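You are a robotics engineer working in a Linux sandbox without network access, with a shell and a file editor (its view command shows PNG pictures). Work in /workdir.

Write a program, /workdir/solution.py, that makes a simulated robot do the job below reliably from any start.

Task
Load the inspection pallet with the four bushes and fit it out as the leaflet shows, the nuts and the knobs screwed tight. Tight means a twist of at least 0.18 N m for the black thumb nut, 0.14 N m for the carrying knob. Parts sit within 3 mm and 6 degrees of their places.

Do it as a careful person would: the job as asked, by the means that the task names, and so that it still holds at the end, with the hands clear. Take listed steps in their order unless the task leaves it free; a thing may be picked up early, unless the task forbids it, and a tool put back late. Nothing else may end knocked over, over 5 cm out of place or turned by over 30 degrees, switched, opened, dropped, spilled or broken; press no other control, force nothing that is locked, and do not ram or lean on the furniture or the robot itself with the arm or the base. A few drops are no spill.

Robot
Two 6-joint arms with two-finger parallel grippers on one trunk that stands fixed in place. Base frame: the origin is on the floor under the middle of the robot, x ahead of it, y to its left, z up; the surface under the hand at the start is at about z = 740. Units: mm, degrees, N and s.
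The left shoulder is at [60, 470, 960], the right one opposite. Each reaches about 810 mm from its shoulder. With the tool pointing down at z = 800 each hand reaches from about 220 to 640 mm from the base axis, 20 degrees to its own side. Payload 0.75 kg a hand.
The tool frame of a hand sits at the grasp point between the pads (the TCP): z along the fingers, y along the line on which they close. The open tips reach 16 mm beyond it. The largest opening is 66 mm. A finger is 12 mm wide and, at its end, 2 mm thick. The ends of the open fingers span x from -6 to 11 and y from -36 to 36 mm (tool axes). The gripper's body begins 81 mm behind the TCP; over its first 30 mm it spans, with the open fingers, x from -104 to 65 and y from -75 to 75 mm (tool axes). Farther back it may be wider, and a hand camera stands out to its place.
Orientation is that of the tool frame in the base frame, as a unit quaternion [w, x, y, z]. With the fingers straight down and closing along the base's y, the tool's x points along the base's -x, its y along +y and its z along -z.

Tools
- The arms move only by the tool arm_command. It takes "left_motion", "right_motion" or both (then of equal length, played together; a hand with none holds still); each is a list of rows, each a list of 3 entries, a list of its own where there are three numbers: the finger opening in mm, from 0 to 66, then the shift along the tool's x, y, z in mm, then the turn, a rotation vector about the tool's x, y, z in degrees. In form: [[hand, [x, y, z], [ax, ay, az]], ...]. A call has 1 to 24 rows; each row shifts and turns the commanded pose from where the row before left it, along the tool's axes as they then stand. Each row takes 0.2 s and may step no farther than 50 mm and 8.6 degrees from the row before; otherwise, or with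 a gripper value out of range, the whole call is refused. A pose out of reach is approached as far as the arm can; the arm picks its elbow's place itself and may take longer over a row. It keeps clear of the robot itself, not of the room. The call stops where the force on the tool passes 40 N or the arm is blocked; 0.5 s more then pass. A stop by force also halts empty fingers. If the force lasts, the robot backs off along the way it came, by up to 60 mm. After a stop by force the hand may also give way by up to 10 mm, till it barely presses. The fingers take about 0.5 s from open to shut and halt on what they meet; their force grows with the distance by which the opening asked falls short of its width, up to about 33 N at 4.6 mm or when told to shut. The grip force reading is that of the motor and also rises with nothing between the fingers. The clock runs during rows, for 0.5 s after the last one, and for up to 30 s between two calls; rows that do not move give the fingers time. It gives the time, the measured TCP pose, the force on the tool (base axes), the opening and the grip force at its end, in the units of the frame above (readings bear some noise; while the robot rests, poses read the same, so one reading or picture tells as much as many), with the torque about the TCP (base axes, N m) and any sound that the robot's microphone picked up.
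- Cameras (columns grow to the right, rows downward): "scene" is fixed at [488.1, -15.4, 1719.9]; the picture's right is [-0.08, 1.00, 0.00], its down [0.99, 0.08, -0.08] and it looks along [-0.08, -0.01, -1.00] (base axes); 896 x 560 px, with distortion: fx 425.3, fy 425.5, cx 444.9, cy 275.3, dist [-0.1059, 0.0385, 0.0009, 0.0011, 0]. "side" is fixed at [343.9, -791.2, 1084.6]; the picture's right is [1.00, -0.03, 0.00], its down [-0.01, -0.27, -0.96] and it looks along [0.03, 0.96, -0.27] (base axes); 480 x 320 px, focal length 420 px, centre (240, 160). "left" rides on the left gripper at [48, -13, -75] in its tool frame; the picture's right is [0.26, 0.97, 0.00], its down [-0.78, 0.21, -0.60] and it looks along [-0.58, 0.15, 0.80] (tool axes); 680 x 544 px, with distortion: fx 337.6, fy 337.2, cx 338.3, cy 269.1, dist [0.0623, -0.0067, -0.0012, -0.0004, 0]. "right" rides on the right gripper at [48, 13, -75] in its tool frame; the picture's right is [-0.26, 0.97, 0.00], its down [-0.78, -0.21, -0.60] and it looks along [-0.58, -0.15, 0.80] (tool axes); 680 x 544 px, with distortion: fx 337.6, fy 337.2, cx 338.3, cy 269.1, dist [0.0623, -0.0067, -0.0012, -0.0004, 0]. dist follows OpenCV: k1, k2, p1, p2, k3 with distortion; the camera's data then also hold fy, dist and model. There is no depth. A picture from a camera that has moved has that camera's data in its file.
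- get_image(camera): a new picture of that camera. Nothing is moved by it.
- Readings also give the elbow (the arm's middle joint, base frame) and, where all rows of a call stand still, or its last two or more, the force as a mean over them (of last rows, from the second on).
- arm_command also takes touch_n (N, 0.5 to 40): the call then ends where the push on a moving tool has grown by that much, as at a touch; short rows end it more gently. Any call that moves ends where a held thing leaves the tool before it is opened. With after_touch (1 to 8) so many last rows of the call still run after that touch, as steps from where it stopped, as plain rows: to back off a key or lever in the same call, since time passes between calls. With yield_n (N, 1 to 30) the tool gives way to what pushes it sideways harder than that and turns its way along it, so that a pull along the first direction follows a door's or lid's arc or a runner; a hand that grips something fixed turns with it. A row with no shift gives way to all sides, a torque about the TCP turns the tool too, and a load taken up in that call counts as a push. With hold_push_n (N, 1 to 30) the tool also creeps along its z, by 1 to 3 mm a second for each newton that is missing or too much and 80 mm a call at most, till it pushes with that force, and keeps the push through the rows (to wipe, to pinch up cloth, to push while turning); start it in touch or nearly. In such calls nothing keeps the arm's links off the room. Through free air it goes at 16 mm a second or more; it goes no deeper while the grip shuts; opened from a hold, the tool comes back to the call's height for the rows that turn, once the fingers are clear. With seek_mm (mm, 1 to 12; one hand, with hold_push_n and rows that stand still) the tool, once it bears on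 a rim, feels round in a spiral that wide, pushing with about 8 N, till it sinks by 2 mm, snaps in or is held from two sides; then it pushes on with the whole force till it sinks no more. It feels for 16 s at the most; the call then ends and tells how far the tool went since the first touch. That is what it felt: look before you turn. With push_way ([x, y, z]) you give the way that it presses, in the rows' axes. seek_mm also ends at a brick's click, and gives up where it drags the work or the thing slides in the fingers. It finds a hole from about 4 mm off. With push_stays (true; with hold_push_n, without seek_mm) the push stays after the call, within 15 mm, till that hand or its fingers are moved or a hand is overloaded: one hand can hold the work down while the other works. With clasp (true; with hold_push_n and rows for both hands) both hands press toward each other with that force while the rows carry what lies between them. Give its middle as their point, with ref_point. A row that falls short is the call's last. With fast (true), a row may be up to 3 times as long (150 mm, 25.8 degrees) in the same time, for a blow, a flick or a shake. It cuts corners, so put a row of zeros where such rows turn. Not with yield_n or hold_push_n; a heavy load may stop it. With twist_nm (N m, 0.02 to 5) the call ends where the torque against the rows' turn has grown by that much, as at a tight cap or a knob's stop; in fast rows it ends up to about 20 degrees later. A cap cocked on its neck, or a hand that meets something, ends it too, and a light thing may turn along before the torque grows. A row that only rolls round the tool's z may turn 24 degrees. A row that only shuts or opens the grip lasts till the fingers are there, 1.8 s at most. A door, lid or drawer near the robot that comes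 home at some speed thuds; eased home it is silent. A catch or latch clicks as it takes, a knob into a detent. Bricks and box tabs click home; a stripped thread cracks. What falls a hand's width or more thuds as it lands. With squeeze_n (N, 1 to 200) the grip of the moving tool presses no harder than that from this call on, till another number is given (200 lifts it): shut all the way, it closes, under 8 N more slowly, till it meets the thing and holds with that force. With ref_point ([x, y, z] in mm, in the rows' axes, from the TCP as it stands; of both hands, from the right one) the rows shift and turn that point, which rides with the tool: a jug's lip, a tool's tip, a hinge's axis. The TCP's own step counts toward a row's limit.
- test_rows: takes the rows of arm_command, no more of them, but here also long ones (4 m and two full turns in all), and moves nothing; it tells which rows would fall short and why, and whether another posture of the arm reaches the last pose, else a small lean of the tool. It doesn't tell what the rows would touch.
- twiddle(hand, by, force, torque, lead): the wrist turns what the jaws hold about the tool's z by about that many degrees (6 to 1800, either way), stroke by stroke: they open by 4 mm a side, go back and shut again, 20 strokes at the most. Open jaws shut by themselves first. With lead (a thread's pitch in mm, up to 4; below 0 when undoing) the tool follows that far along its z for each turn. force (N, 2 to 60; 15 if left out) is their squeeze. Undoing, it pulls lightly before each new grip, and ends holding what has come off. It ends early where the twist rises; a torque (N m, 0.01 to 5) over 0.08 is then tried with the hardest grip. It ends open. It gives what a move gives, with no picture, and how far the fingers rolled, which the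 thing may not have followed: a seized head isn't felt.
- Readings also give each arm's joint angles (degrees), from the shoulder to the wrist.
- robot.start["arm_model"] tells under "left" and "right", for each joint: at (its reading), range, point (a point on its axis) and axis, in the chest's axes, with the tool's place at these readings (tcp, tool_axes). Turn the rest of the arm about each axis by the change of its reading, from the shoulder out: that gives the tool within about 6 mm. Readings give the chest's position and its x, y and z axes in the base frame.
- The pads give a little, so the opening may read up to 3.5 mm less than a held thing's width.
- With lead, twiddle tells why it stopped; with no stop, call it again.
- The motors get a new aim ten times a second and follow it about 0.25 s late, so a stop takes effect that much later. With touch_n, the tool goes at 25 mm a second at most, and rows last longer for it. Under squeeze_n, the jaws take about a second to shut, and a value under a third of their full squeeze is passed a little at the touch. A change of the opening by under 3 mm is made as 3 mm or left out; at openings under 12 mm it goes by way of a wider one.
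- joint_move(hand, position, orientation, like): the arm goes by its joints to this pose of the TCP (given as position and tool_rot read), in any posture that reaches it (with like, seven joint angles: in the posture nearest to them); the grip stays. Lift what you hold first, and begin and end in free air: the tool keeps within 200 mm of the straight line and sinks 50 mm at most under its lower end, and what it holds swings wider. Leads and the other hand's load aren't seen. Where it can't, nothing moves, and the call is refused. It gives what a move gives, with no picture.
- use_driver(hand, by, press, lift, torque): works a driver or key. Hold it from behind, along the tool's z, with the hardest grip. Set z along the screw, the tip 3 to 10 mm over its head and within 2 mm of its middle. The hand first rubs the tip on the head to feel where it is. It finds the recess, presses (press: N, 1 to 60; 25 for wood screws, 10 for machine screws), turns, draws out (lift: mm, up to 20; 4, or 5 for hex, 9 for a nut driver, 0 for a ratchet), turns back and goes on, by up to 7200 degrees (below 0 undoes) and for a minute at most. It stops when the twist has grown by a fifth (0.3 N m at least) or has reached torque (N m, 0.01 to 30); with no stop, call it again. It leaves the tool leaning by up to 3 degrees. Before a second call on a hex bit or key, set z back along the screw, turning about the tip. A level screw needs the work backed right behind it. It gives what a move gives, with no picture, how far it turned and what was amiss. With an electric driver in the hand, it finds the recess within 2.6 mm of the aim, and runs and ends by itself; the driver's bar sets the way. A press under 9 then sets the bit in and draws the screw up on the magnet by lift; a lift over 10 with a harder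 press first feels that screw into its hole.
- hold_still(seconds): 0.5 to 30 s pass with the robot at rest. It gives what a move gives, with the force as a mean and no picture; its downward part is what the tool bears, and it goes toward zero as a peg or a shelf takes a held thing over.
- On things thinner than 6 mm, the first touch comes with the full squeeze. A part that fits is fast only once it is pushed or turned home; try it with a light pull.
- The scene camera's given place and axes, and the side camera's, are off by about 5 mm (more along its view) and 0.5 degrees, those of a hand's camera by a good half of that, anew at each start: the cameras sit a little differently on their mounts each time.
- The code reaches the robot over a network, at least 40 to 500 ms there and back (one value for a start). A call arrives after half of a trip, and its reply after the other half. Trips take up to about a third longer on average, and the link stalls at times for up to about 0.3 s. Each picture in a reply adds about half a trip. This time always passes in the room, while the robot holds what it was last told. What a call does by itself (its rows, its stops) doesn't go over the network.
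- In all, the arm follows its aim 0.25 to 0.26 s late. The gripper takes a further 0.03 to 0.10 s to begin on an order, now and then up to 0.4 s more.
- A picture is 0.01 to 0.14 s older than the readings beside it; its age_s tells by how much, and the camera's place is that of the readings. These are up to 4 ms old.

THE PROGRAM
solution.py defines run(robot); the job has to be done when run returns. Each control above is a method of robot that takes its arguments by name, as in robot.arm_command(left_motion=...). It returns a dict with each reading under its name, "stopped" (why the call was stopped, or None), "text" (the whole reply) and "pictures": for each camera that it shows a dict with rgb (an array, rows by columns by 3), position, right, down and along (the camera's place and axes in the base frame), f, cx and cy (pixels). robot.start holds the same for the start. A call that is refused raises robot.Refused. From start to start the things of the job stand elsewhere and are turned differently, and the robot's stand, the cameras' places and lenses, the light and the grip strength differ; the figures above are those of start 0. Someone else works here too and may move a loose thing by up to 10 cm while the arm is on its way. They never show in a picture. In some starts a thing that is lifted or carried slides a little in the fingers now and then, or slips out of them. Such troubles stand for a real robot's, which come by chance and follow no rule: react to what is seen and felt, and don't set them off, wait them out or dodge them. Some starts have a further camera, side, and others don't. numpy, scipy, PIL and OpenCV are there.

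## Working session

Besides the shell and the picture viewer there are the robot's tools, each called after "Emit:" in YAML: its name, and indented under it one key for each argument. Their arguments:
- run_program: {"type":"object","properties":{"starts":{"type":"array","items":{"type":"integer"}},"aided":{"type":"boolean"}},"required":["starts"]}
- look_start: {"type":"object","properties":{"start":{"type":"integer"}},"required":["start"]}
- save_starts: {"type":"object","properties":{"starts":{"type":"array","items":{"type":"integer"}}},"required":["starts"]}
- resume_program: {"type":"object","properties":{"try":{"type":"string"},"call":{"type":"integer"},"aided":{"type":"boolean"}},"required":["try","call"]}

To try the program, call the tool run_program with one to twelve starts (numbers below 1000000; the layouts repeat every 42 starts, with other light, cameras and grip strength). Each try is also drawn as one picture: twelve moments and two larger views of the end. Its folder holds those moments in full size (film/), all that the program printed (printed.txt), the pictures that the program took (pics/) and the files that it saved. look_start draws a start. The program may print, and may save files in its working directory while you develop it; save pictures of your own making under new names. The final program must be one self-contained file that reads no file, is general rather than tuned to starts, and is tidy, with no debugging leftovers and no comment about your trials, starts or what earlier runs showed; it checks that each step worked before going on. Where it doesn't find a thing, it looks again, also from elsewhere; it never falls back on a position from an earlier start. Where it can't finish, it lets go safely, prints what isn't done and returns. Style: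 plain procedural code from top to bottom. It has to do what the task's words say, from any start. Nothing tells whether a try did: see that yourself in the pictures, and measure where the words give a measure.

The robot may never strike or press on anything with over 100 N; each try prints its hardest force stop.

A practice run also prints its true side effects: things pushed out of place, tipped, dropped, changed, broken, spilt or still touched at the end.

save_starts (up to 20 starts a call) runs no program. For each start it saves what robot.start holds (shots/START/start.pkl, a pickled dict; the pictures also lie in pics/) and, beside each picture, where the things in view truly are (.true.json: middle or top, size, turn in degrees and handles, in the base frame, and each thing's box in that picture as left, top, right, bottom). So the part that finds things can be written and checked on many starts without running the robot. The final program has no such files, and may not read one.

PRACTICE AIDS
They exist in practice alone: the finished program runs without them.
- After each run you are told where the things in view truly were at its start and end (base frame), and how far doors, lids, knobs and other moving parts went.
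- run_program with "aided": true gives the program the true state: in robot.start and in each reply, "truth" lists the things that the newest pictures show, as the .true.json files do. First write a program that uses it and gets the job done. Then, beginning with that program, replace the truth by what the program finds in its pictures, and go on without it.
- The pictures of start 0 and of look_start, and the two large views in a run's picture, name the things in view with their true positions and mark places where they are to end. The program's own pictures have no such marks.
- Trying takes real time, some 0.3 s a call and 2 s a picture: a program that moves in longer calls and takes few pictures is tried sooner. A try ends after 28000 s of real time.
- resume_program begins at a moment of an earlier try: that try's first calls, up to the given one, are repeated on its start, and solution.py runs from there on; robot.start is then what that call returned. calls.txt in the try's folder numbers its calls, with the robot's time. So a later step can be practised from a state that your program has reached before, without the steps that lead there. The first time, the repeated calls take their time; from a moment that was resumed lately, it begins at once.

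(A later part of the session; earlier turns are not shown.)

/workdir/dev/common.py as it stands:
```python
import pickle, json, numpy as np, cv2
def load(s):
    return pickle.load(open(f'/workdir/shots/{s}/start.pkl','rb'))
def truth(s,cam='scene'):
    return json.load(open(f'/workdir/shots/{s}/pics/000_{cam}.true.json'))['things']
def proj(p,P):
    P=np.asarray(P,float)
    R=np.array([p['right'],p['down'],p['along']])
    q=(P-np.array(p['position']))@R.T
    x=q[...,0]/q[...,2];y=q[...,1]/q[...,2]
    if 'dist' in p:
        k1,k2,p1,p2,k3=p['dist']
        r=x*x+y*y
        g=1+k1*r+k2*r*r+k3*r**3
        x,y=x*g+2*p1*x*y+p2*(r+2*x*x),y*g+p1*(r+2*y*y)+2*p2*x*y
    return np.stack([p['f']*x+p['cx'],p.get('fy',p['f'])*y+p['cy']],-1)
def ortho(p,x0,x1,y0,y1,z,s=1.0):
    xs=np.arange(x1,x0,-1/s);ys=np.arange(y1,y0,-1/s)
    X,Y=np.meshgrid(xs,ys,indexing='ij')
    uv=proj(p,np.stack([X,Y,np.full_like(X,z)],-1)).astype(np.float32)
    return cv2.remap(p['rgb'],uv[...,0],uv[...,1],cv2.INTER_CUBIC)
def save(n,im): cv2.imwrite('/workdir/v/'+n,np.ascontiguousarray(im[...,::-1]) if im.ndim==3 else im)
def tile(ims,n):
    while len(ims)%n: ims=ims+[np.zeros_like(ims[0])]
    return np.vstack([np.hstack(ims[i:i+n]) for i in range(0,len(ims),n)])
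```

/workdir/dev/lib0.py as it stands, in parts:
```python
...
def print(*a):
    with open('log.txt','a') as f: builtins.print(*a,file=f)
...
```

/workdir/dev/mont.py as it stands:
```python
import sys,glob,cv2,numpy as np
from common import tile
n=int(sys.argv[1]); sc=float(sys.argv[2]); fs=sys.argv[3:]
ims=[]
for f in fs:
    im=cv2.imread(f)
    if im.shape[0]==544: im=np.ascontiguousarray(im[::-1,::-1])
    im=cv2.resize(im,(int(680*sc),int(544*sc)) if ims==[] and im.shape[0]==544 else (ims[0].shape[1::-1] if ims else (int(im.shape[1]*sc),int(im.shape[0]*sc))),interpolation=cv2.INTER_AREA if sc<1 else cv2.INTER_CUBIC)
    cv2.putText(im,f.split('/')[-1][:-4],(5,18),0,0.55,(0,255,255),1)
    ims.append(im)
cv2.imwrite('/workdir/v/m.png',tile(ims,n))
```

Emit:
run_program:
  starts: [27,6,11]
  aided: true

```text
start 27: the program ran to its end; ended at 103 s after 112 calls; force stops 0; side effects: none; picture: runs/006_start27/film.png
truly, at the start (base frame, mm): inspection pallet middle [534.0, 32.0, 777.0], turned -85.0 degrees; blue mandrel middle [395.0, -136.0, 764.0], turned 84.0 degrees; turned bush middle [458.0, 210.0, 751.0], turned 1.0 degrees; blue mandrel middle [390.0, -190.0, 764.0], turned 84.0 degrees; turned bush middle [348.0, 147.0, 751.0], turned -175.0 degrees; blue mandrel middle [449.0, -141.0, 764.0], turned 84.0 degrees; turned bush middle [526.0, 219.0, 751.0], turned 87.0 degrees; blue mandrel middle [443.0, -195.0, 764.0], turned 84.0 degrees; turned bush middle [591.0, 212.0, 751.0], turned 75.0 degrees; datum ball middle [503.0, -147.0, 771.0], turned 84.0 degrees; datum ball middle [497.0, -201.0, 771.0], turned 84.0 degrees; datum ball middle [556.0, -152.0, 771.0], turned 84.0 degrees; bridge clamp middle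 [352.0, 54.0, 745.0], turned 16.0 degrees; bridge clamp middle [363.0, 269.0, 745.0], turned 64.0 degrees; black thumb nut middle [366.0, -61.0, 747.0], turned -40.0 degrees; carrying knob middle [315.0, -126.0, 760.0], turned 150.0 degrees
truly, at the end (base frame, mm): inspection pallet middle [523.0, 24.0, 777.0], turned -89.0 degrees; blue mandrel middle [395.0, -136.0, 764.0], turned 84.0 degrees; turned bush middle [458.0, 210.0, 751.0], turned 1.0 degrees; blue mandrel middle [390.0, -190.0, 764.0], turned 84.0 degrees; turned bush middle [348.0, 147.0, 751.0], turned -175.0 degrees; blue mandrel middle [449.0, -141.0, 764.0], turned 84.0 degrees; turned bush middle [526.0, 219.0, 751.0], turned 87.0 degrees; blue mandrel middle [443.0, -195.0, 764.0], turned 84.0 degrees; turned bush middle [591.0, 212.0, 751.0], turned 75.0 degrees; datum ball middle [503.0, -147.0, 771.0], turned 84.0 degrees; datum ball middle [497.0, -201.0, 771.0], turned 84.0 degrees; datum ball middle [556.0, -152.0, 771.0], turned 84.0 degrees; bridge clamp middle [352.0, 54.0, 745.0], turned 16.0 degrees; bridge clamp middle [363.0, 269.0, 745.0], turned 64.0 degrees; black thumb nut middle [366.0, -61.0, 747.0], turned -40.0 degrees; carrying knob middle [315.0, -126.0, 760.0], turned 150.0 degrees

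start 6: the program ran to its end; ended at 110 s after 112 calls; force stops 1, the hardest at 40 N; side effects: none; picture: runs/006_start6/film.png
truly, at the start (base frame, mm): inspection pallet middle [538.0, -84.0, 777.0], turned -92.0 degrees; blue mandrel middle [393.0, -272.0, 764.0], turned 97.0 degrees; turned bush middle [415.0, 72.0, 751.0], turned 133.0 degrees; blue mandrel middle [400.0, -326.0, 764.0], turned 97.0 degrees; turned bush middle [333.0, 146.0, 751.0], turned 168.0 degrees; blue mandrel middle [447.0, -265.0, 764.0], turned 97.0 degrees; turned bush middle [507.0, 97.0, 751.0], turned 74.0 degrees; blue mandrel middle [454.0, -319.0, 764.0], turned 97.0 degrees; turned bush middle [580.0, 179.0, 751.0], turned -68.0 degrees; datum ball middle [500.0, -258.0, 771.0], turned 97.0 degrees; datum ball middle [507.0, -312.0, 771.0], turned 97.0 degrees; datum ball middle [554.0, -251.0, 771.0], turned 97.0 degrees; bridge clamp middle [595.0, 107.0, 745.0], turned 27.0 degrees; bridge clamp middle [311.0, -118.0, 745.0], turned -2.0 degrees; black thumb nut middle [391.0, -413.0, 747.0], turned 174.0 degrees; carrying knob middle [314.0, -222.0, 760.0], turned -51.0 degrees
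truly, at the end (base frame, mm): inspection pallet middle [538.0, -84.0, 777.0], turned -92.0 degrees; blue mandrel middle [393.0, -272.0, 764.0], turned 97.0 degrees; turned bush middle [415.0, 72.0, 751.0], turned 133.0 degrees; blue mandrel middle [400.0, -326.0, 764.0], turned 97.0 degrees; turned bush middle [333.0, 146.0, 751.0], turned 168.0 degrees; blue mandrel middle [447.0, -265.0, 764.0], turned 97.0 degrees; turned bush middle [507.0, 97.0, 751.0], turned 74.0 degrees; blue mandrel middle [454.0, -319.0, 764.0], turned 97.0 degrees; turned bush middle [580.0, 179.0, 751.0], turned -68.0 degrees; datum ball middle [500.0, -258.0, 771.0], turned 97.0 degrees; datum ball middle [507.0, -312.0, 771.0], turned 97.0 degrees; datum ball middle [554.0, -251.0, 771.0], turned 97.0 degrees; bridge clamp middle [595.0, 107.0, 745.0], turned 27.0 degrees; bridge clamp middle [311.0, -118.0, 745.0], turned -2.0 degrees; black thumb nut middle [391.0, -413.0, 747.0], turned 174.0 degrees; carrying knob middle [314.0, -222.0, 760.0], turned -51.0 degrees

start 11: the program ran to its end; ended at 112 s after 112 calls; force stops 1, the hardest at 45 N; side effects: none; picture: runs/006_start11/film.png
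truly, at the start (base frame, mm): inspection pallet middle [453.0, -113.0, 777.0], turned -89.0 degrees; blue mandrel middle [358.0, -297.0, 764.0], turned 89.0 degrees; turned bush middle [319.0, -18.0, 751.0], turned -134.0 degrees; blue mandrel middle [357.0, -351.0, 764.0], turned 89.0 degrees; turned bush middle [504.0, 64.0, 751.0], turned 74.0 degrees; blue mandrel middle [412.0, -298.0, 764.0], turned 89.0 degrees; turned bush middle [391.0, 67.0, 751.0], turned 172.0 degrees; blue mandrel middle [411.0, -352.0, 764.0], turned 89.0 degrees; turned bush middle [452.0, 139.0, 751.0], turned 153.0 degrees; datum ball middle [466.0, -299.0, 771.0], turned 89.0 degrees; datum ball middle [465.0, -353.0, 771.0], turned 89.0 degrees; datum ball middle [520.0, -300.0, 771.0], turned 89.0 degrees; bridge clamp middle [268.0, -217.0, 745.0], turned 77.0 degrees; bridge clamp middle [300.0, 112.0, 745.0], turned -64.0 degrees; black thumb nut middle [306.0, -119.0, 747.0], turned -20.0 degrees; carrying knob middle [297.0, -423.0, 760.0], turned -16.0 degrees
truly, at the end (base frame, mm): inspection pallet middle [428.0, -126.0, 777.0], turned -100.0 degrees; blue mandrel middle [358.0, -297.0, 764.0], turned 89.0 degrees; turned bush middle [319.0, -18.0, 751.0], turned -134.0 degrees; blue mandrel middle [357.0, -351.0, 764.0], turned 89.0 degrees; turned bush middle [504.0, 64.0, 751.0], turned 74.0 degrees; blue mandrel middle [412.0, -298.0, 764.0], turned 89.0 degrees; turned bush middle [391.0, 67.0, 751.0], turned 172.0 degrees; blue mandrel middle [411.0, -352.0, 764.0], turned 89.0 degrees; turned bush middle [452.0, 139.0, 751.0], turned 153.0 degrees; datum ball middle [466.0, -299.0, 771.0], turned 89.0 degrees; datum ball middle [465.0, -353.0, 771.0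], turned 89.0 degrees; datum ball middle [520.0, -300.0, 771.0], turned 89.0 degrees; bridge clamp middle [268.0, -217.0, 745.0], turned 77.0 degrees; bridge clamp middle [300.0, 112.0, 745.0], turned -64.0 degrees; black thumb nut middle [306.0, -119.0, 747.0], turned -20.0 degrees; carrying knob middle [297.0, -423.0, 760.0], turned -16.0 degrees
```

```bash
cd /workdir/runs; sed -e 's/ None \[\]//; s/right //' 006_start6/log.txt | cut -c1-260 | sed -n '1p;15,200p'
```

```text
/workdir/runs/006_start6 True
t 31.7 cmd [ 508. -154.  865.] err [-0.1  1.1  2.7] dq [-0.02 -0.42  0.26  0.34 -0.31 -0.17] F [-6.7, -4.7, -0.7] T [0.0, -0.11, -0.02] g 65.7 0.0
t 32.8 cmd [ 499.6 -142.4  865. ] err [-1.3  2.   2.5] dq [ 0.15 -0.06 -0.37  0.26  0.47 -0.04] F [-6.6, -5.3, -0.2] T [0.08, -0.1, -0.02] g 65.7 0.2
t 33.9 cmd [ 503.8 -148.2  865. ] err [-0.7  2.9  2.5] dq [ 0.21  0.08 -0.64  0.22  0.49 -0.  ] F [-6.4, -5.8, -0.7] T [0.11, -0.16, -0.02] g 65.7 0.1
t 34.8 cmd [ 508. -154.  865.] err [-0.1  2.3  2.8] dq [ 0.12  0.11 -0.74  0.22  0.57 -0.  ] F [-4.1, -3.3, 0.1] T [0.05, -0.01, 0.06] g 65.7 0.0
t 35.6 cmd [ 512.1 -159.9  865. ] err [0.1 2.2 2.6] dq [ 0.1   0.14 -0.77  0.22  0.56 -0.16] F [-6.0, -4.7, 0.1] T [0.05, -0.04, 0.01] g 65.7 0.0
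t 36.5 cmd [ 516.1 -165.8  865. ] err [-0.5  3.   2.8] dq [ 0.21  0.11 -0.75  0.22  0.58 -0.07] F [-4.6, -3.1, 0.0] T [-0.01, -0.02, 0.0] g 65.7 0.0
t 37.6 cmd [ 508. -154.  865.] err [0.5 1.9 2.8] dq [ 0.07  0.07 -0.68  0.19  0.43  0.06] F [-3.2, -2.6, 0.5] T [-0.04, -0.04, 0.06] g 65.7 0.1
t 38.6 cmd [ 505.8 -155.5  850.7] err [0.2 1.8 3.5] dq [ 0.02  0.05 -0.79  0.35  0.69 -0.02] F [-2.1, -1.6, 1.3] T [-0.08, 0.06, 0.02] g 65.7 0.0
t 39.7 cmd [ 506.9 -154.7  857.8] err [-0.9  1.5 -3.8] dq [ 0.02  0.86 -0.86  0.46  0.67  0.07] F [-0.5, 0.4, 0.0] T [-0.05, -0.08, -0.01] g 65.7 0.0
t 40.5 cmd [ 508. -154.  865.] err [ -2.    0.8 -10.9] dq [ 0.02  1.6  -0.87  0.46  0.68  0.07] F [5.6, 4.2, -2.0] T [0.03, -0.08, -0.05] g 65.7 0.1
t 41.4 cmd [ 509.  -153.3  872.2] err [ -1.9   0.8 -11.8] dq [ 0.03  1.57 -0.63  0.44  0.4  -0.03] F [8.4, 5.7, -1.0] T [-0.13, 0.06, 0.04] g 65.7 0.1
t 42.2 cmd [ 509.9 -152.7  879.4] err [ -2.2   0.6 -13.7] dq [ 0.05  1.68 -0.48  0.37  0.3   0.  ] F [6.7, 4.6, -0.8] T [-0.1, 0.12, -0.02] g 65.7 0.0
t 43.4 cmd [ 508. -154.  865.] err [-0.2  1.9  1.7] dq [ 0.08  0.18 -0.67  0.26  0.53  0.17] F [-4.1, -2.0, -0.4] T [0.07, -0.13, 0.02] g 65.7 0.0
t 44.3 cmd [ 502.3 -158.   857.4] err [-0.5  1.3 -0.2] dq [ 0.02  0.07 -0.09  0.35 -0.03 -0.03] F [3.5, 2.3, -0.5] T [-0.04, 0.06, 0.0] g 65.7 0.1
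t 45.4 cmd [ 505.2 -156.   861.2] err [-1.7  0.5 -0.5] dq [ 0.04  0.19 -0.25  0.28  0.55  0.12] F [-4.6, -2.5, -0.9] T [0.13, -0.09, -0.01] g 65.7 0.1
t 46.4 cmd [ 508. -154.  865.] err [-2.5 -0.1 -1.7] dq [0.07 0.14 0.07 0.21 0.45 0.05] F [-4.8, -2.6, 0.4] T [-0.06, 0.02, 0.02] g 65.7 0.0
t 47.2 cmd [ 510.8 -152.   868.9] err [-2.5 -0.3 -2.4] dq [0.05 0.17 0.14 0.22 0.37 0.03] F [-4.0, -2.9, -0.7] T [-0.02, 0.03, 0.02] g 65.7 0.1
t 48.1 cmd [ 513.6 -150.1  872.8] err [-2.   0.1 -1.3] dq [ 0.05  0.2  -0.14  0.2   0.53  0.05] F [-4.5, -2.4, -0.9] T [-0.06, 0.06, -0.01] g 65.7 0.0
t 49.2 cmd [ 508. -154.  865.] err [1.5 2.5 3.3] dq [ 0.    0.09 -0.81  0.34  0.25 -0.04] F [1.4, 0.7, 0.9] T [0.05, -0.06, -0.03] g 65.7 0.1
t 50.1 cmd [ 503.6 -147.7  865.1] err [1.5 1.7 3. ] dq [ 0.01  0.18 -0.91  0.12  0.48 -0.08] F [1.3, 1.2, 1.4] T [-0.08, 0.02, 0.02] g 65.7 0.1
t 51.2 cmd [ 505.8 -150.9  865. ] err [-0.5  2.8  1.9] dq [ 0.02  0.13 -0.6   0.69  0.39 -0.18] F [-1.2, -0.1, 0.5] T [0.04, 0.06, 0.0] g 65.7 0.2
t 52.0 cmd [ 508. -154.  865.] err [0.  2.8 1.5] dq [ 0.04  0.18 -0.62  0.56  0.27 -0.15] F [1.0, 0.7, 0.9] T [0.05, 0.02, -0.04] g 65.7 0.0
t 52.9 cmd [ 510.2 -157.1  865. ] err [-0.5  2.2  0.8] dq [ 0.04  0.14 -0.41  0.5   0.23 -0.01] F [3.7, 2.0, 1.2] T [-0.04, 0.13, 0.0] g 65.7 0.0
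t 53.8 cmd [ 512.4 -160.2  865.1] err [-0.7  2.4  0.9] dq [ 0.01  0.27 -0.68  0.69  0.54 -0.11] F [0.4, -0.3, 1.0] T [-0.02, 0.04, 0.03] g 65.7 0.1
t 54.9 cmd [ 508. -154.  865.] err [0.4 0.8 0.7] dq [-0.01  0.23 -0.57  0.15  0.41 -0.12] F [-3.9, -2.2, 0.7] T [-0.05, 0.02, 0.02] g 65.7 0.1
t 55.8 cmd [ 501.6 -158.5  865.2] err [0.7 2.3 0.5] dq [ 0.02  0.17 -0.43  0.38 -0.06 -0.13] F [-1.9, -1.3, 0.6] T [0.07, -0.07, -0.01] g 65.7 0.0
t 57.0 cmd [ 504.8 -156.3  865. ] err [-1.1  0.8  0.4] dq [ 0.03  0.29 -0.6   0.27  0.79 -0.1 ] F [-2.7, -1.7, 1.2] T [-0.04, 0.11, -0.01] g 65.7 0.1
t 57.8 cmd [ 508. -154.  865.] err [-0.2  1.3  0.5] dq [-0.02  0.23 -0.52  0.41  0.41 -0.18] F [-2.3, -1.0, 1.2] T [-0.11, 0.1, 0.01] g 65.7 0.0
t 58.7 cmd [ 511.2 -151.7  865. ] err [-1.1  0.6  0.5] dq [-0.01  0.2  -0.47  0.38  0.67 -0.18] F [-6.0, -2.7, 0.1] T [-0.08, 0.09, -0.02] g 65.7 0.0
t 59.5 cmd [ 514.4 -149.5  865.2] err [-0.3  1.3  1.1] dq [-0.03  0.23 -0.66  0.44  0.62 -0.21] F [-0.7, -1.1, 1.4] T [-0.11, 0.13, 0.0] g 65.7 0.0
t 60.6 cmd [ 508. -154.  865.] err [1.7 2.8 0.1] dq [-0.02  0.32 -0.61  0.45 -0.21 -0.2 ] F [2.9, 1.8, 0.9] T [0.03, -0.09, -0.01] g 65.7 0.0
t 61.5 cmd [ 508. -154.  865.] err [ 0.4  1.2 -0.2] dq [-0.05  0.27 -0.47  0.37  0.2  -0.43] F [1.0, 0.9, 0.0] T [0.05, -0.05, 0.03] g 65.7 0.0
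t 62.6 cmd [ 508. -154.  865.] err [-0.2  0.7 -0.6] dq [-0.05  0.32 -0.49  0.33  0.42 -0.01] F [-4.4, -3.7, -1.3] T [0.06, -0.14, -0.02] g 65.7 0.0
t 63.5 cmd [ 508. -154.  865.] err [-0.2  1.2 -0.9] dq [-0.04  0.39 -0.54  0.44  0.38  0.04] F [3.1, 1.9, 1.0] T [-0.07, 0.07, 0.01] g 65.7 0.0
t 64.3 cmd [ 508. -154.  865.] err [-0.3  1.  -0.9] dq [-0.07  0.44 -0.64  0.47  0.54  0.27] F [0.4, 0.9, 0.1] T [-0.03, 0.13, -0.01] g 65.7 0.1
t 65.2 cmd [ 508. -154.  865.] err [-0.5  0.9 -1.3] dq [-0.05  0.31 -0.32  0.44  0.24  0.47] F [-2.3, -1.8, 0.3] T [0.07, -0.08, -0.04] g 65.7 0.0
t 66.3 cmd [ 508. -154.  865.] err [-0.5  0.9  0.1] dq [-0.02  0.35 -0.68  0.36  0.7  -0.54] F [-4.7, -4.5, -0.6] T [0.06, -0.14, 0.03] g 65.7 0.1
t 70.0 cmd [ 508. -154.  865.] err [-0.3  1.   0.2] dq [-0.03  0.41 -0.8   0.36  0.76 -0.54] F [-3.8, -2.2, -0.7] T [0.08, -0.08, 0.01] g 65.7 0.1
t 73.6 cmd [ 508. -154.  865.] err [-0.2  1.1  0.2] dq [-0.01  0.34 -0.68  0.33  0.6  -0.41] F [-3.1, -3.3, 0.9] T [0.05, -0.08, 0.0] g 65.7 0.1
t 77.3 cmd [ 508. -154.  865.] err [-0.2  1.1  0.1] dq [-0.01  0.35 -0.67  0.33  0.58 -0.41] F [-2.1, -2.6, 0.1] T [0.09, -0.05, -0.04] g 65.7 0.1
touch
t 78.6 cmd [ 500.4 -157.7  800. ] err [2.7 1.9 4.3] dq [-0.15  0.15 -1.18  0.43  0.78 -0.24] F [0.0, 0.2, 2.0] T [-0.08, 0.11, 0.01] g 0.0 26.1
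t 82.0 cmd [ 500.4 -157.7  755. ] err [ 2.   1.8 21.6] dq [-0.12 -1.78 -1.02  0.48  2.66 -0.27] F [-3.9, -3.3, -0.3] T [0.08, -0.13, 0.0] g 0.0 25.6 stopped in row 12 (right hand): the force on the tool changed by as much as was asked; the commanded pose now l
t 83.1 cmd [ 500.4 -157.7  755. ] err [ 2.1  1.8 21.7] dq [-0.13 -1.77 -1.05  0.48  2.69 -0.27] F [-4.8, -3.0, 0.8] T [0.11, -0.1, 0.02] g 0.0 25.4
t 84.1 cmd [ 500.4 -157.7  800. ] err [-0.9  0.1  8. ] dq [-0.09 -0.13 -1.4   0.45  2.47 -0.19] F [1.9, 1.3, -2.5] T [0.07, -0.11, 0.0] g 0.0 25.9
hand would fall short: row 1 (row 1: joint 2 at its end (1 is at the shoulder); short by 541.0 mm and 0.0 degrees; no clear posture reaches the last pose from here)
t 85.2 cmd [ 500.4 -157.7  800. ] err [-1.2 -1.1 -3.2] dq [-0.1   0.44 -0.19  0.22  0.41 -0.23] F [1.2, 0.3, 0.9] T [-0.08, 0.12, -0.04] g 0.0 25.9
hand would fall short: row 1 (row 1: joint 2 at its end (1 is at the shoulder); short by 538.0 mm and 0.0 degrees; no clear posture reaches the last pose from here)
press
t 86.8 cmd [ 500.4 -157.7  780. ] err [-2.2 -2.  -3.5] dq [-0.11  0.21  0.32  0.23  0.12 -0.15] F [-1.1, -0.5, 2.1] T [-0.07, 0.11, 0.0] g 0.0 26.2
t 87.7 cmd [ 500.4 -157.7  775. ] err [-2.  -2.   1.2] dq [-0.12 -0.22  0.19  0.23  0.69 -0.16] F [-3.2, -2.5, 12.1] T [-0.17, 0.24, 0.0] g 0.0 26.1
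t 88.5 cmd [ 500.4 -157.7  770. ] err [-1.3 -1.7  6.3] dq [-0.13 -0.66 -0.01  0.19  1.22 -0.15] F [-4.9, -3.5, 19.0] T [-0.25, 0.38, -0.02] g 0.0 25.5
t 89.4 cmd [ 500.4 -157.7  765. ] err [-0.6 -1.4 11. ] dq [-0.16 -1.18  0.02  0.24  1.45 -0.2 ] F [-8.6, -5.7, 25.3] T [-0.34, 0.48, 0.02] g 0.0 26.1
t 90.3 cmd [ 500.4 -157.7  760. ] err [ 0.1 -0.8 16.2] dq [-0.15 -1.8   0.15  0.24  1.57 -0.2 ] F [-12.3, -8.9, 30.1] T [-0.38, 0.48, -0.02] g 0.0 26.1
t 91.1 cmd [ 500.4 -157.7  755. ] err [ 1.2 -0.3 21.3] dq [-0.15 -2.25 -0.01  0.17  1.98 -0.16] F [-14.6, -9.4, 32.3] T [-0.4, 0.54, 0.0] g 0.0 26.0
t 92.2 cmd [ 500.4 -157.7  750. ] err [ 1.   0.9 26.3] dq [-0.04 -2.69 -0.2   0.16  2.6   0.07] F [-0.1, -0.6, 0.0] T [0.03, 0.05, -0.03] g 0.0 0.0 stopped in row 1 (right hand): the force on the tool passed its limit at 40 N (the readings are from after the s
t 93.7 cmd [ 500.4 -157.7  860. ] err [-3.8 -3.6 13.6] dq [-0.14 -1.28 -0.3   0.17  2.49 -0.11] F [0.9, 1.3, -2.2] T [0.09, -0.05, -0.06] g 0.0 0.0 None ['stops so far: 1, the hardest at 40 N']
drag
t 95.1 cmd [ 536.5 -126.   860. ] err [ 1.4 -2.6 30.8] dq [-0.36 -1.94 -2.12  0.21  3.15  0.23] F [-7.5, -6.1, 0.3] T [0.05, -0.17, -0.01] g 39.9 0.1 None ['stops so far: 1, the hardest at 40 N']
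t 97.2 cmd [ 536.5 -126.   800. ] err [ 3.3  0.1 34.4] dq [-0.2  -2.61 -1.51  0.05  3.    0.22] F [0.9, 0.8, 2.7] T [-0.07, 0.15, 0.0] g 39.9 0.0 None ['stops so far: 1, the hardest at 40 N']
t 98.5 cmd [ 536.5 -126.   800. ] err [ 3.2 -0.5 31.4] dq [-0.21 -2.3  -1.54 -0.03  2.97  0.22] F [-6.0, -3.6, 0.5] T [0.14, -0.12, -0.03] g 0.0 25.6 None ['stops so far: 1, the hardest at 40 N']
t 100.0 cmd [ 526.5 -127.   800. ] err [ 7.7 -1.9 27.9] dq [-0.55 -1.32 -2.86 -0.14  3.32 -0.25] F [10.0, 6.8, 4.1] T [0.0, 0.04, -0.01] g 0.0 25.7 None ['stops so far: 1, the hardest at 40 N']
t 101.3 cmd [ 516.5 -128.   800. ] err [ 0.1 -2.3 14.4] dq [-0.16 -0.56 -1.78 -0.11  3.33 -0.22] F [9.5, 6.2, -1.7] T [-0.08, 0.14, 0.01] g 0.0 26.0 None ['stops so far: 1, the hardest at 40 N']
t 102.5 cmd [ 506.5 -129.   800. ] err [ 0.5 -2.4 15.9] dq [-0.19 -0.81 -1.62 -0.12  3.32 -0.34] F [8.7, 7.0, -2.9] T [-0.12, 0.09, 0.04] g 0.0 25.4 None ['stops so far: 1, the hardest at 40 N']
t 103.8 cmd [ 496.5 -130.   800. ] err [ 0.6 -2.6 16.5] dq [-0.22 -0.96 -1.51 -0.12  3.35 -0.27] F [7.4, 6.5, -1.4] T [-0.12, 0.12, 0.03] g 0.0 25.8 None ['stops so far: 1, the hardest at 40 N']
t 105.1 cmd [ 486.5 -131.   800. ] err [ 0.9 -2.  16.5] dq [-0.23 -1.   -1.47 -0.01  3.23 -0.42] F [7.5, 5.6, -1.0] T [-0.08, 0.09, 0.01] g 0.0 25.4 None ['stops so far: 1, the hardest at 40 N']
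t 106.3 cmd [ 476.5 -132.   800. ] err [ 1.  -2.1 17. ] dq [-0.25 -1.11 -1.42 -0.    3.28 -0.34] F [6.9, 5.8, -1.7] T [-0.06, 0.12, 0.02] g 0.0 25.9 None ['stops so far: 1, the hardest at 40 N']
t 108.5 cmd [ 476.5 -132.   800. ] err [ 1.1 -1.9 16.1] dq [-0.22 -1.15 -1.15 -0.05  2.82 -0.3 ] F [3.4, 3.1, 0.2] T [-0.09, 0.06, 0.04] g 39.9 0.0 None ['stops so far: 1, the hardest at 40 N']
t 109.6 cmd [ 476.5 -132.   880. ] err [-0.1 -1.5 13.2] dq [-0.09 -0.23 -2.19 -0.09  3.3  -0.16] F [1.1, 1.7, -2.1] T [0.05, -0.07, 0.01] g 39.9 0.2 None ['stops so far: 1, the hardest at 40 N']
real 130.4480903148651
```

```bash
cd /workdir/runs; grep -h "stopped in" 006_start*/log.txt | sed 's/.*stopped in/stopped in/' | cut -c1-700; python3 - <<'E'
import pickle
L=pickle.load(open('/workdir/runs/006_start6/log.pkl','rb'))
for l in L:
    if l[0]!='pic' and l[2]['stopped']: print({k:v for k,v in l[2].items() if not k.startswith(('left','text','chest'))})
E
for s in 27 11; do sed -e 's/ None \[.*//; s/right //' 006_start$s/log.txt | cut -c1-175 | sed -n '/touch/,$p'; done; cd ../dev;  python3 mont.py 5 0.55 $(ls ../runs/006_start27/pics/*right.png | sed -n '2,6p') $(ls ../runs/006_start27/pics/*right.png | tail -5)  $(ls ../runs/006_start11/pics/*right.png | tail -5)
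```

```text
stopped in row 12 (right hand): the force on the tool changed by as much as was asked; the commanded pose now lies on the row's line, as far along as the tool got"]
stopped in row 1 (right hand): the force on the tool passed its limit at 45 N (the readings are from after the stop); the commanded pose is now the measured one']
stopped in row 7 (right hand): the force on the tool changed by as much as was asked; the commanded pose now lies on the row's line, as far along as the tool got"]
stopped in row 3 (right hand): the held thing left the tool; the commanded pose is now the measured one']
stopped in row 12 (right hand): the force on the tool changed by as much as was asked; the commanded pose now lies on the row's line, as far along as the tool got"]
stopped in row 1 (right hand): the force on the tool passed its limit at 40 N (the readings are from after the stop); the commanded pose is now the measured one']
{'stopped': "stopped in row 12 (right hand): the force on the tool changed by as much as was asked; the commanded pose now lies on the row's line, as far along as the tool got", 'time': 82.0, 'right_position': [502.4, -155.9, 776.6], 'right_tool_rot': [0.0, -0.303, 0.953, 0.004], 'right_ft_force': [-3.9, -3.3, -0.3], 'right_wrist_torque': [0.08, -0.13, 0.0], 'right_opening': 0.0, 'right_grip_force': 25.6, 'right_joint angles': [35.2, 50.9, 0.0, 64.1, 0.4, 65.0, -0.3], 'right_elbow': [281.0, -313.8, 1103.1], "right joints allow a turn about the tool's z of": [170.0, -170.0], 'stopped in row 12 (right hand)': "the force on the tool changed by as much as was asked; the commanded pose now lies on the row's line, as far along as the tool got"}
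{'stopped': 'stopped in row 1 (right hand): the force on the tool passed its limit at 40 N (the readings are from after the stop); the commanded pose is now the measured one', 'time': 92.2, 'right_position': [501.4, -156.8, 776.3], 'right_tool_rot': [0.002, -0.302, 0.953, 0.002], 'right_ft_force': [-0.1, -0.6, 0.0], 'right_wrist_torque': [0.03, 0.05, -0.03], 'right_opening': 0.0, 'right_grip_force': 0.0, 'right_joint angles': [35.3, 50.4, 0.0, 65.0, 0.3, 64.2, -0.1], 'right_elbow': [280.0, -314.9, 1105.1], "right joints allow a turn about the tool's z of": [170.0, -170.0], 'stops so far': '1, the hardest at 40 N', 'stopped in row 1 (right hand)': 'the force on the tool passed its limit at 40 N (the readings are from after the stop); the commanded pose is now the measured one'}
touch
t 74.0 cmd [505.7 -45.8 800. ] err [-3.2 -6.3 -7. ] dq [ 0.04 -1.13  3.56 -0.86 -1.76 -0.16] F [-7.6, -6.7, 0.7] T [0.03, -0.1, 0.02] g 0.0 16.0
t 76.3 cmd [505.7 -45.8 755. ] err [-0.9 -5.9 23.6] dq [-0.08 -2.85  1.01 -0.86  2.76 -0.27] F [-3.8, -4.5, -0.5] T [0.08, -0.1, -0.01] g 0.0 16.0 stopped in row 7 (right hand
t 77.4 cmd [505.7 -45.8 755. ] err [-0.9 -5.9 23.6] dq [-0.08 -2.85  1.01 -0.86  2.76 -0.27] F [-3.7, -3.4, 0.2] T [0.08, -0.1, 0.03] g 0.0 15.9
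t 78.4 cmd [505.7 -45.8 800. ] err [-3.2 -8.5  9. ] dq [-0.11 -0.44 -1.06 -0.83  4.03 -0.2 ] F [1.6, 0.6, -2.8] T [0.05, -0.1, -0.02] g 0.0 16.5
hand would fall short: row 1 (row 1: joint 2 at its end (1 is at the shoulder); short by 586.0 mm and 0.0 degrees; no clear posture reaches the last pose from here)
t 79.5 cmd [505.7 -45.8 800. ] err [-1.5 -3.2 -7.2] dq [-0.08  0.76 -0.21 -0.15  0.6   0.03] F [1.5, 1.7, 1.9] T [-0.08, 0.08, -0.05] g 0.0 16.8
hand would fall short: row 1 (row 1: joint 2 at its end (1 is at the shoulder); short by 585.0 mm and 0.0 degrees; no clear posture reaches the last pose from here)
press
t 81.0 cmd [505.7 -45.8 780. ] err [-1.3 -2.7 -1.5] dq [-0.04 -0.08  0.38 -0.22  0.37 -0.01] F [-4.0, -5.0, 8.5] T [-0.15, 0.19, 0.01] g 0.0 16.0
t 81.8 cmd [505.7 -45.8 775. ] err [-0.7 -1.9  3.5] dq [-0.03 -0.8   0.9  -0.18  0.06  0.05] F [-2.9, -1.7, 14.9] T [-0.27, 0.24, -0.03] g 0.0 16.3
t 82.7 cmd [505.7 -45.8 770. ] err [ 0.1 -1.3  8.5] dq [-0.05 -1.2   0.75 -0.15  0.35  0.02] F [-8.0, -8.2, 16.9] T [-0.27, 0.27, 0.01] g 0.0 15.6
t 83.5 cmd [505.7 -45.8 765. ] err [ 0.9 -0.2 13.5] dq [-0.02 -1.62  0.65 -0.18  0.51  0.06] F [-11.4, -10.9, 22.3] T [-0.28, 0.29, -0.02] g 0.0 16.0
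t 84.4 cmd [505.7 -45.8 760. ] err [ 2.2  1.  18.3] dq [-0.02 -1.87  0.26 -0.2   0.8   0.07] F [-10.6, -9.4, 26.6] T [-0.36, 0.38, 0.0] g 0.0 16.2
t 85.2 cmd [505.7 -45.8 755. ] err [ 3.4  2.1 23.4] dq [-0.04 -2.42  0.41 -0.15  0.67 -0.  ] F [-11.1, -11.1, 29.3] T [-0.37, 0.35, 0.0] g 0.0 16.0
t 86.0 cmd [505.7 -45.8 750. ] err [ 4.4  3.1 28.5] dq [-0.01 -2.99  0.62 -0.23  0.57  0.05] F [-11.0, -9.3, 32.5] T [-0.41, 0.44, -0.02] g 0.0 16.9
t 87.5 cmd [505.7 -45.8 860. ] err [ -8.1  -4.2 -34.2] dq [ 0.32  1.45  3.48 -0.26 -2.15  0.22] F [2.5, 0.8, -3.2] T [0.07, -0.09, 0.02] g 0.0 16.9
drag
t 88.9 cmd [537.7  -9.8 860. ] err [ -5.1  -4.3 -26.2] dq [ 0.18  1.4   1.66 -0.55 -0.81  0.14] F [6.2, 5.5, -2.1] T [-0.11, 0.02, 0.03] g 40.0 0.1
t 91.0 cmd [537.7  -9.8 800. ] err [-2.8 -2.2 -6.6] dq [ 0.02  0.27  0.5  -0.02  0.15 -0.19] F [0.4, 1.3, 2.2] T [-0.1, 0.06, 0.03] g 40.0 0.1
t 92.2 cmd [537.7  -9.8 800. ] err [-2.3 -2.8 -7.9] dq [-0.04  0.2   0.94 -0.01 -0.37 -0.76] F [0.6, 0.9, 5.7] T [-0.26, -0.06, 0.02] g 5.9 20.9
t 93.6 cmd [527.7 -10.8 800. ] err [ 6.8 -2.2 -8. ] dq [-0.48  1.17 -0.57 -0.03 -1.3  -0.9 ] F [15.8, 14.4, 1.7] T [-0.13, -0.22, 0.05] g 5.6 20.8
t 94.8 cmd [517.7 -11.8 800. ] err [11.9 -5.8 -9. ] dq [-1.03  1.6  -1.24 -0.04 -1.   -0.97] F [17.0, 13.2, 1.7] T [-0.08, -0.18, 0.02] g 5.6 21.2
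t 96.1 cmd [507.7 -12.8 800. ] err [ 14.8 -10.5 -10.1] dq [-1.54  1.56 -0.99 -0.03 -0.85 -0.32] F [16.6, 10.3, 1.7] T [0.01, -0.15, -0.02] g 5.6 21.4
t 97.9 cmd [497.7 -13.8 800. ] err [ -3.2  -4.2 -20.9] dq [-0.06  2.03 -0.26 -0.13  0.16 -0.31] F [0.0, -0.4, 0.1] T [0.08, -0.04, -0.03] g 0.0 17.1 stopped in row 3 (right ha
t 99.1 cmd [487.7 -14.8 800. ] err [  3.5  -5.6 -20.9] dq [-0.59  2.6  -1.24 -0.06  0.16 -0.49] F [6.8, 6.3, 1.1] T [-0.15, 0.22, 0.05] g 0.0 16.3
t 100.4 cmd [477.7 -15.8 800. ] err [  6.1  -8.1 -20.6] dq [-0.94  2.63 -1.37 -0.07  0.43 -0.63] F [7.9, 5.8, 1.1] T [-0.07, 0.03, 0.01] g 0.0 16.9
t 101.6 cmd [477.7 -15.8 800. ] err [ -5.6   0.6 -19.9] dq [ 0.32  2.23 -0.67  0.38  0.14 -0.39] F [2.2, 4.4, 1.7] T [-0.12, 0.11, 0.01] g 39.8 0.1
t 102.6 cmd [477.7 -15.8 880. ] err [ -3.9  -2.1 -32.7] dq [ 0.07  3.21 -0.26  0.18  0.   -0.31] F [0.4, 0.9, -2.6] T [0.02, -0.04, -0.02] g 40.0 0.0
real 131.12700390815735
touch
t 80.2 cmd [ 419.3 -188.6  800. ] err [ 3.7 -0.5  4.6] dq [-0.19 -0.44 -0.25 -0.41  0.08  0.05] F [0.2, 0.0, 2.1] T [-0.08, 0.08, 0.03] g 0.0 15.6
t 83.5 cmd [ 419.3 -188.6  755. ] err [ 4.   0.3 22.8] dq [-0.15 -2.59 -0.54 -0.38  2.62  0.09] F [0.4, 0.2, 2.6] T [0.04, -0.13, 0.07] g 0.0 15.3 stopped in row 12 (right han
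t 84.7 cmd [ 419.3 -188.6  755. ] err [ 2.5 -1.2 22.9] dq [-0.18 -2.72 -0.3  -0.38  2.88  0.06] F [-1.8, -0.3, 0.6] T [0.09, -0.17, 0.04] g 0.0 15.9
t 85.8 cmd [ 419.3 -188.6  800. ] err [-0.3 -3.8 12.5] dq [-0.23 -1.06 -0.93 -0.33  3.3   0.06] F [-0.3, 0.1, -2.4] T [0.08, -0.11, 0.02] g 0.0 14.9
hand would fall short: row 1 (row 1: joint 2 at its end (1 is at the shoulder); short by 457.0 mm and 0.0 degrees; no clear posture reaches the last pose from here)
t 87.0 cmd [ 419.3 -188.6  800. ] err [ 0.2 -2.7 -2.2] dq [-0.19  0.25  0.05 -0.27  0.13  0.01] F [0.7, -0.1, 1.9] T [-0.14, 0.06, 0.03] g 0.0 16.0
hand would fall short: row 1 (row 1: joint 2 at its end (1 is at the shoulder); short by 455.0 mm and 0.0 degrees; no clear posture reaches the last pose from here)
press
t 88.7 cmd [ 419.3 -188.6  780. ] err [-1.2 -2.5 -2.4] dq [-0.08  0.2   0.2  -0.23  0.14  0.1 ] F [-1.3, -2.4, 5.5] T [-0.07, 0.12, -0.03] g 0.0 15.8
t 89.7 cmd [ 419.3 -188.6  775. ] err [-1.  -2.5  2.4] dq [-0.09 -0.35  0.1  -0.23  0.79  0.09] F [-4.8, -4.5, 12.7] T [-0.12, 0.18, 0.01] g 0.0 15.2
t 90.6 cmd [ 419.3 -188.6  770. ] err [-0.5 -1.9  7.3] dq [-0.07 -1.02  0.21 -0.23  1.    0.22] F [-7.2, -5.4, 22.6] T [-0.19, 0.22, 0.0] g 0.0 15.3
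t 91.5 cmd [ 419.3 -188.6  765. ] err [ 0.9 -1.  12.3] dq [-0.1  -1.53 -0.04 -0.19  1.49  0.05] F [-13.0, -10.5, 29.9] T [-0.19, 0.28, 0.02] g 0.0 15.0
t 92.7 cmd [ 419.3 -188.6  760. ] err [ 1.   0.4 17.3] dq [ 0.12 -2.16 -0.03 -0.48  1.83  0.32] F [-10.2, -6.4, 27.7] T [-0.15, 0.24, -0.02] g 0.0 0.1 stopped in row 1 (right 
t 93.6 cmd [ 419.3 -188.6  755. ] err [ 0.8  0.4 22.7] dq [ 0.04 -2.9   0.1  -0.2   2.37  0.17] F [-5.0, -2.9, 6.2] T [-0.12, 0.07, 0.04] g 0.0 0.1
t 94.5 cmd [ 419.3 -188.6  750. ] err [ 1.6  1.1 27.8] dq [ 0.07 -3.45 -0.07 -0.24  2.98  0.22] F [-8.5, -6.0, 15.5] T [-0.18, 0.23, 0.01] g 0.0 0.1
t 96.1 cmd [ 419.3 -188.6  860. ] err [-3.4 -4.6  8.1] dq [-0.07 -1.08  0.11 -0.31  1.91  0.21] F [0.8, 0.5, -3.5] T [0.07, -0.13, 0.03] g 0.0 0.1
drag
t 97.4 cmd [ 453.7 -155.   860. ] err [ 0.4 -4.7 20.7] dq [-0.36 -2.36  0.   -0.22  1.81  0.06] F [-4.5, -3.2, 0.1] T [0.04, -0.13, 0.01] g 39.9 0.0
t 99.6 cmd [ 453.7 -155.   800. ] err [ 4.2 -1.3 23.1] dq [-0.35 -2.4  -0.43 -0.18  1.81 -0.01] F [-0.1, 0.3, 2.5] T [-0.11, 0.09, -0.03] g 39.9 0.0
t 101.0 cmd [ 453.7 -155.   800. ] err [-0.1  2.4 22.5] dq [ 0.23 -2.4  -0.29 -0.02  1.89 -0.02] F [-3.4, -1.7, 5.9] T [0.11, 0.04, -0.01] g 5.5 22.2
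t 102.6 cmd [ 443.7 -156.   800. ] err [ 9.5  3.  22.7] dq [-0.41 -1.85 -1.42 -0.01  1.18 -0.16] F [12.3, 9.3, 3.2] T [0.03, 0.19, 0.03] g 5.5 22.2
t 103.9 cmd [ 433.7 -157.   800. ] err [12.7 -1.6 21.3] dq [-0.94 -1.76 -1.37 -0.4   1.21  0.28] F [13.5, 8.4, 1.6] T [0.07, 0.18, -0.05] g 5.7 21.6
t 105.2 cmd [ 423.7 -158.   800. ] err [14.7 -5.9 20.1] dq [-1.47 -1.83 -1.04 -0.53  1.09  0.34] F [15.9, 8.5, 1.7] T [-0.13, 0.05, -0.03] g 3.4 22.1
t 106.5 cmd [ 413.7 -159.   800. ] err [17.6 -8.2 20.3] dq [-1.89 -1.79 -1.24 -0.69  1.28  0.27] F [14.6, 7.2, -0.1] T [-0.12, 0.19, -0.06] g 3.4 22.0
t 107.8 cmd [ 403.7 -160.   800. ] err [18.9 -9.5 20.1] dq [-2.11 -1.75 -1.35 -0.82  1.48  0.29] F [15.6, 6.4, 1.3] T [-0.16, 0.14, -0.03] g 2.9 22.4
t 109.1 cmd [ 393.7 -161.   800. ] err [ 22.7 -10.4  20.3] dq [-2.47 -1.59 -1.74 -1.05  1.53  0.58] F [15.3, 3.6, 3.0] T [-0.12, 0.12, -0.07] g 2.5 21.7
t 110.5 cmd [ 393.7 -161.   800. ] err [ 5.5 -1.9 16.1] dq [-0.44 -1.6  -0.79 -0.57  1.92  0.65] F [2.3, 1.9, -0.2] T [0.07, -0.15, -0.01] g 39.9 0.7
t 111.6 cmd [ 393.7 -161.   880. ] err [-2.2 -3.5  6.3] dq [ 0.03 -0.64 -0.25 -0.4   1.81  0.54] F [-0.3, -0.2, -3.1] T [0.04, -0.13, 0.0] g 39.5 0.1
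real 136.24434638023376
```

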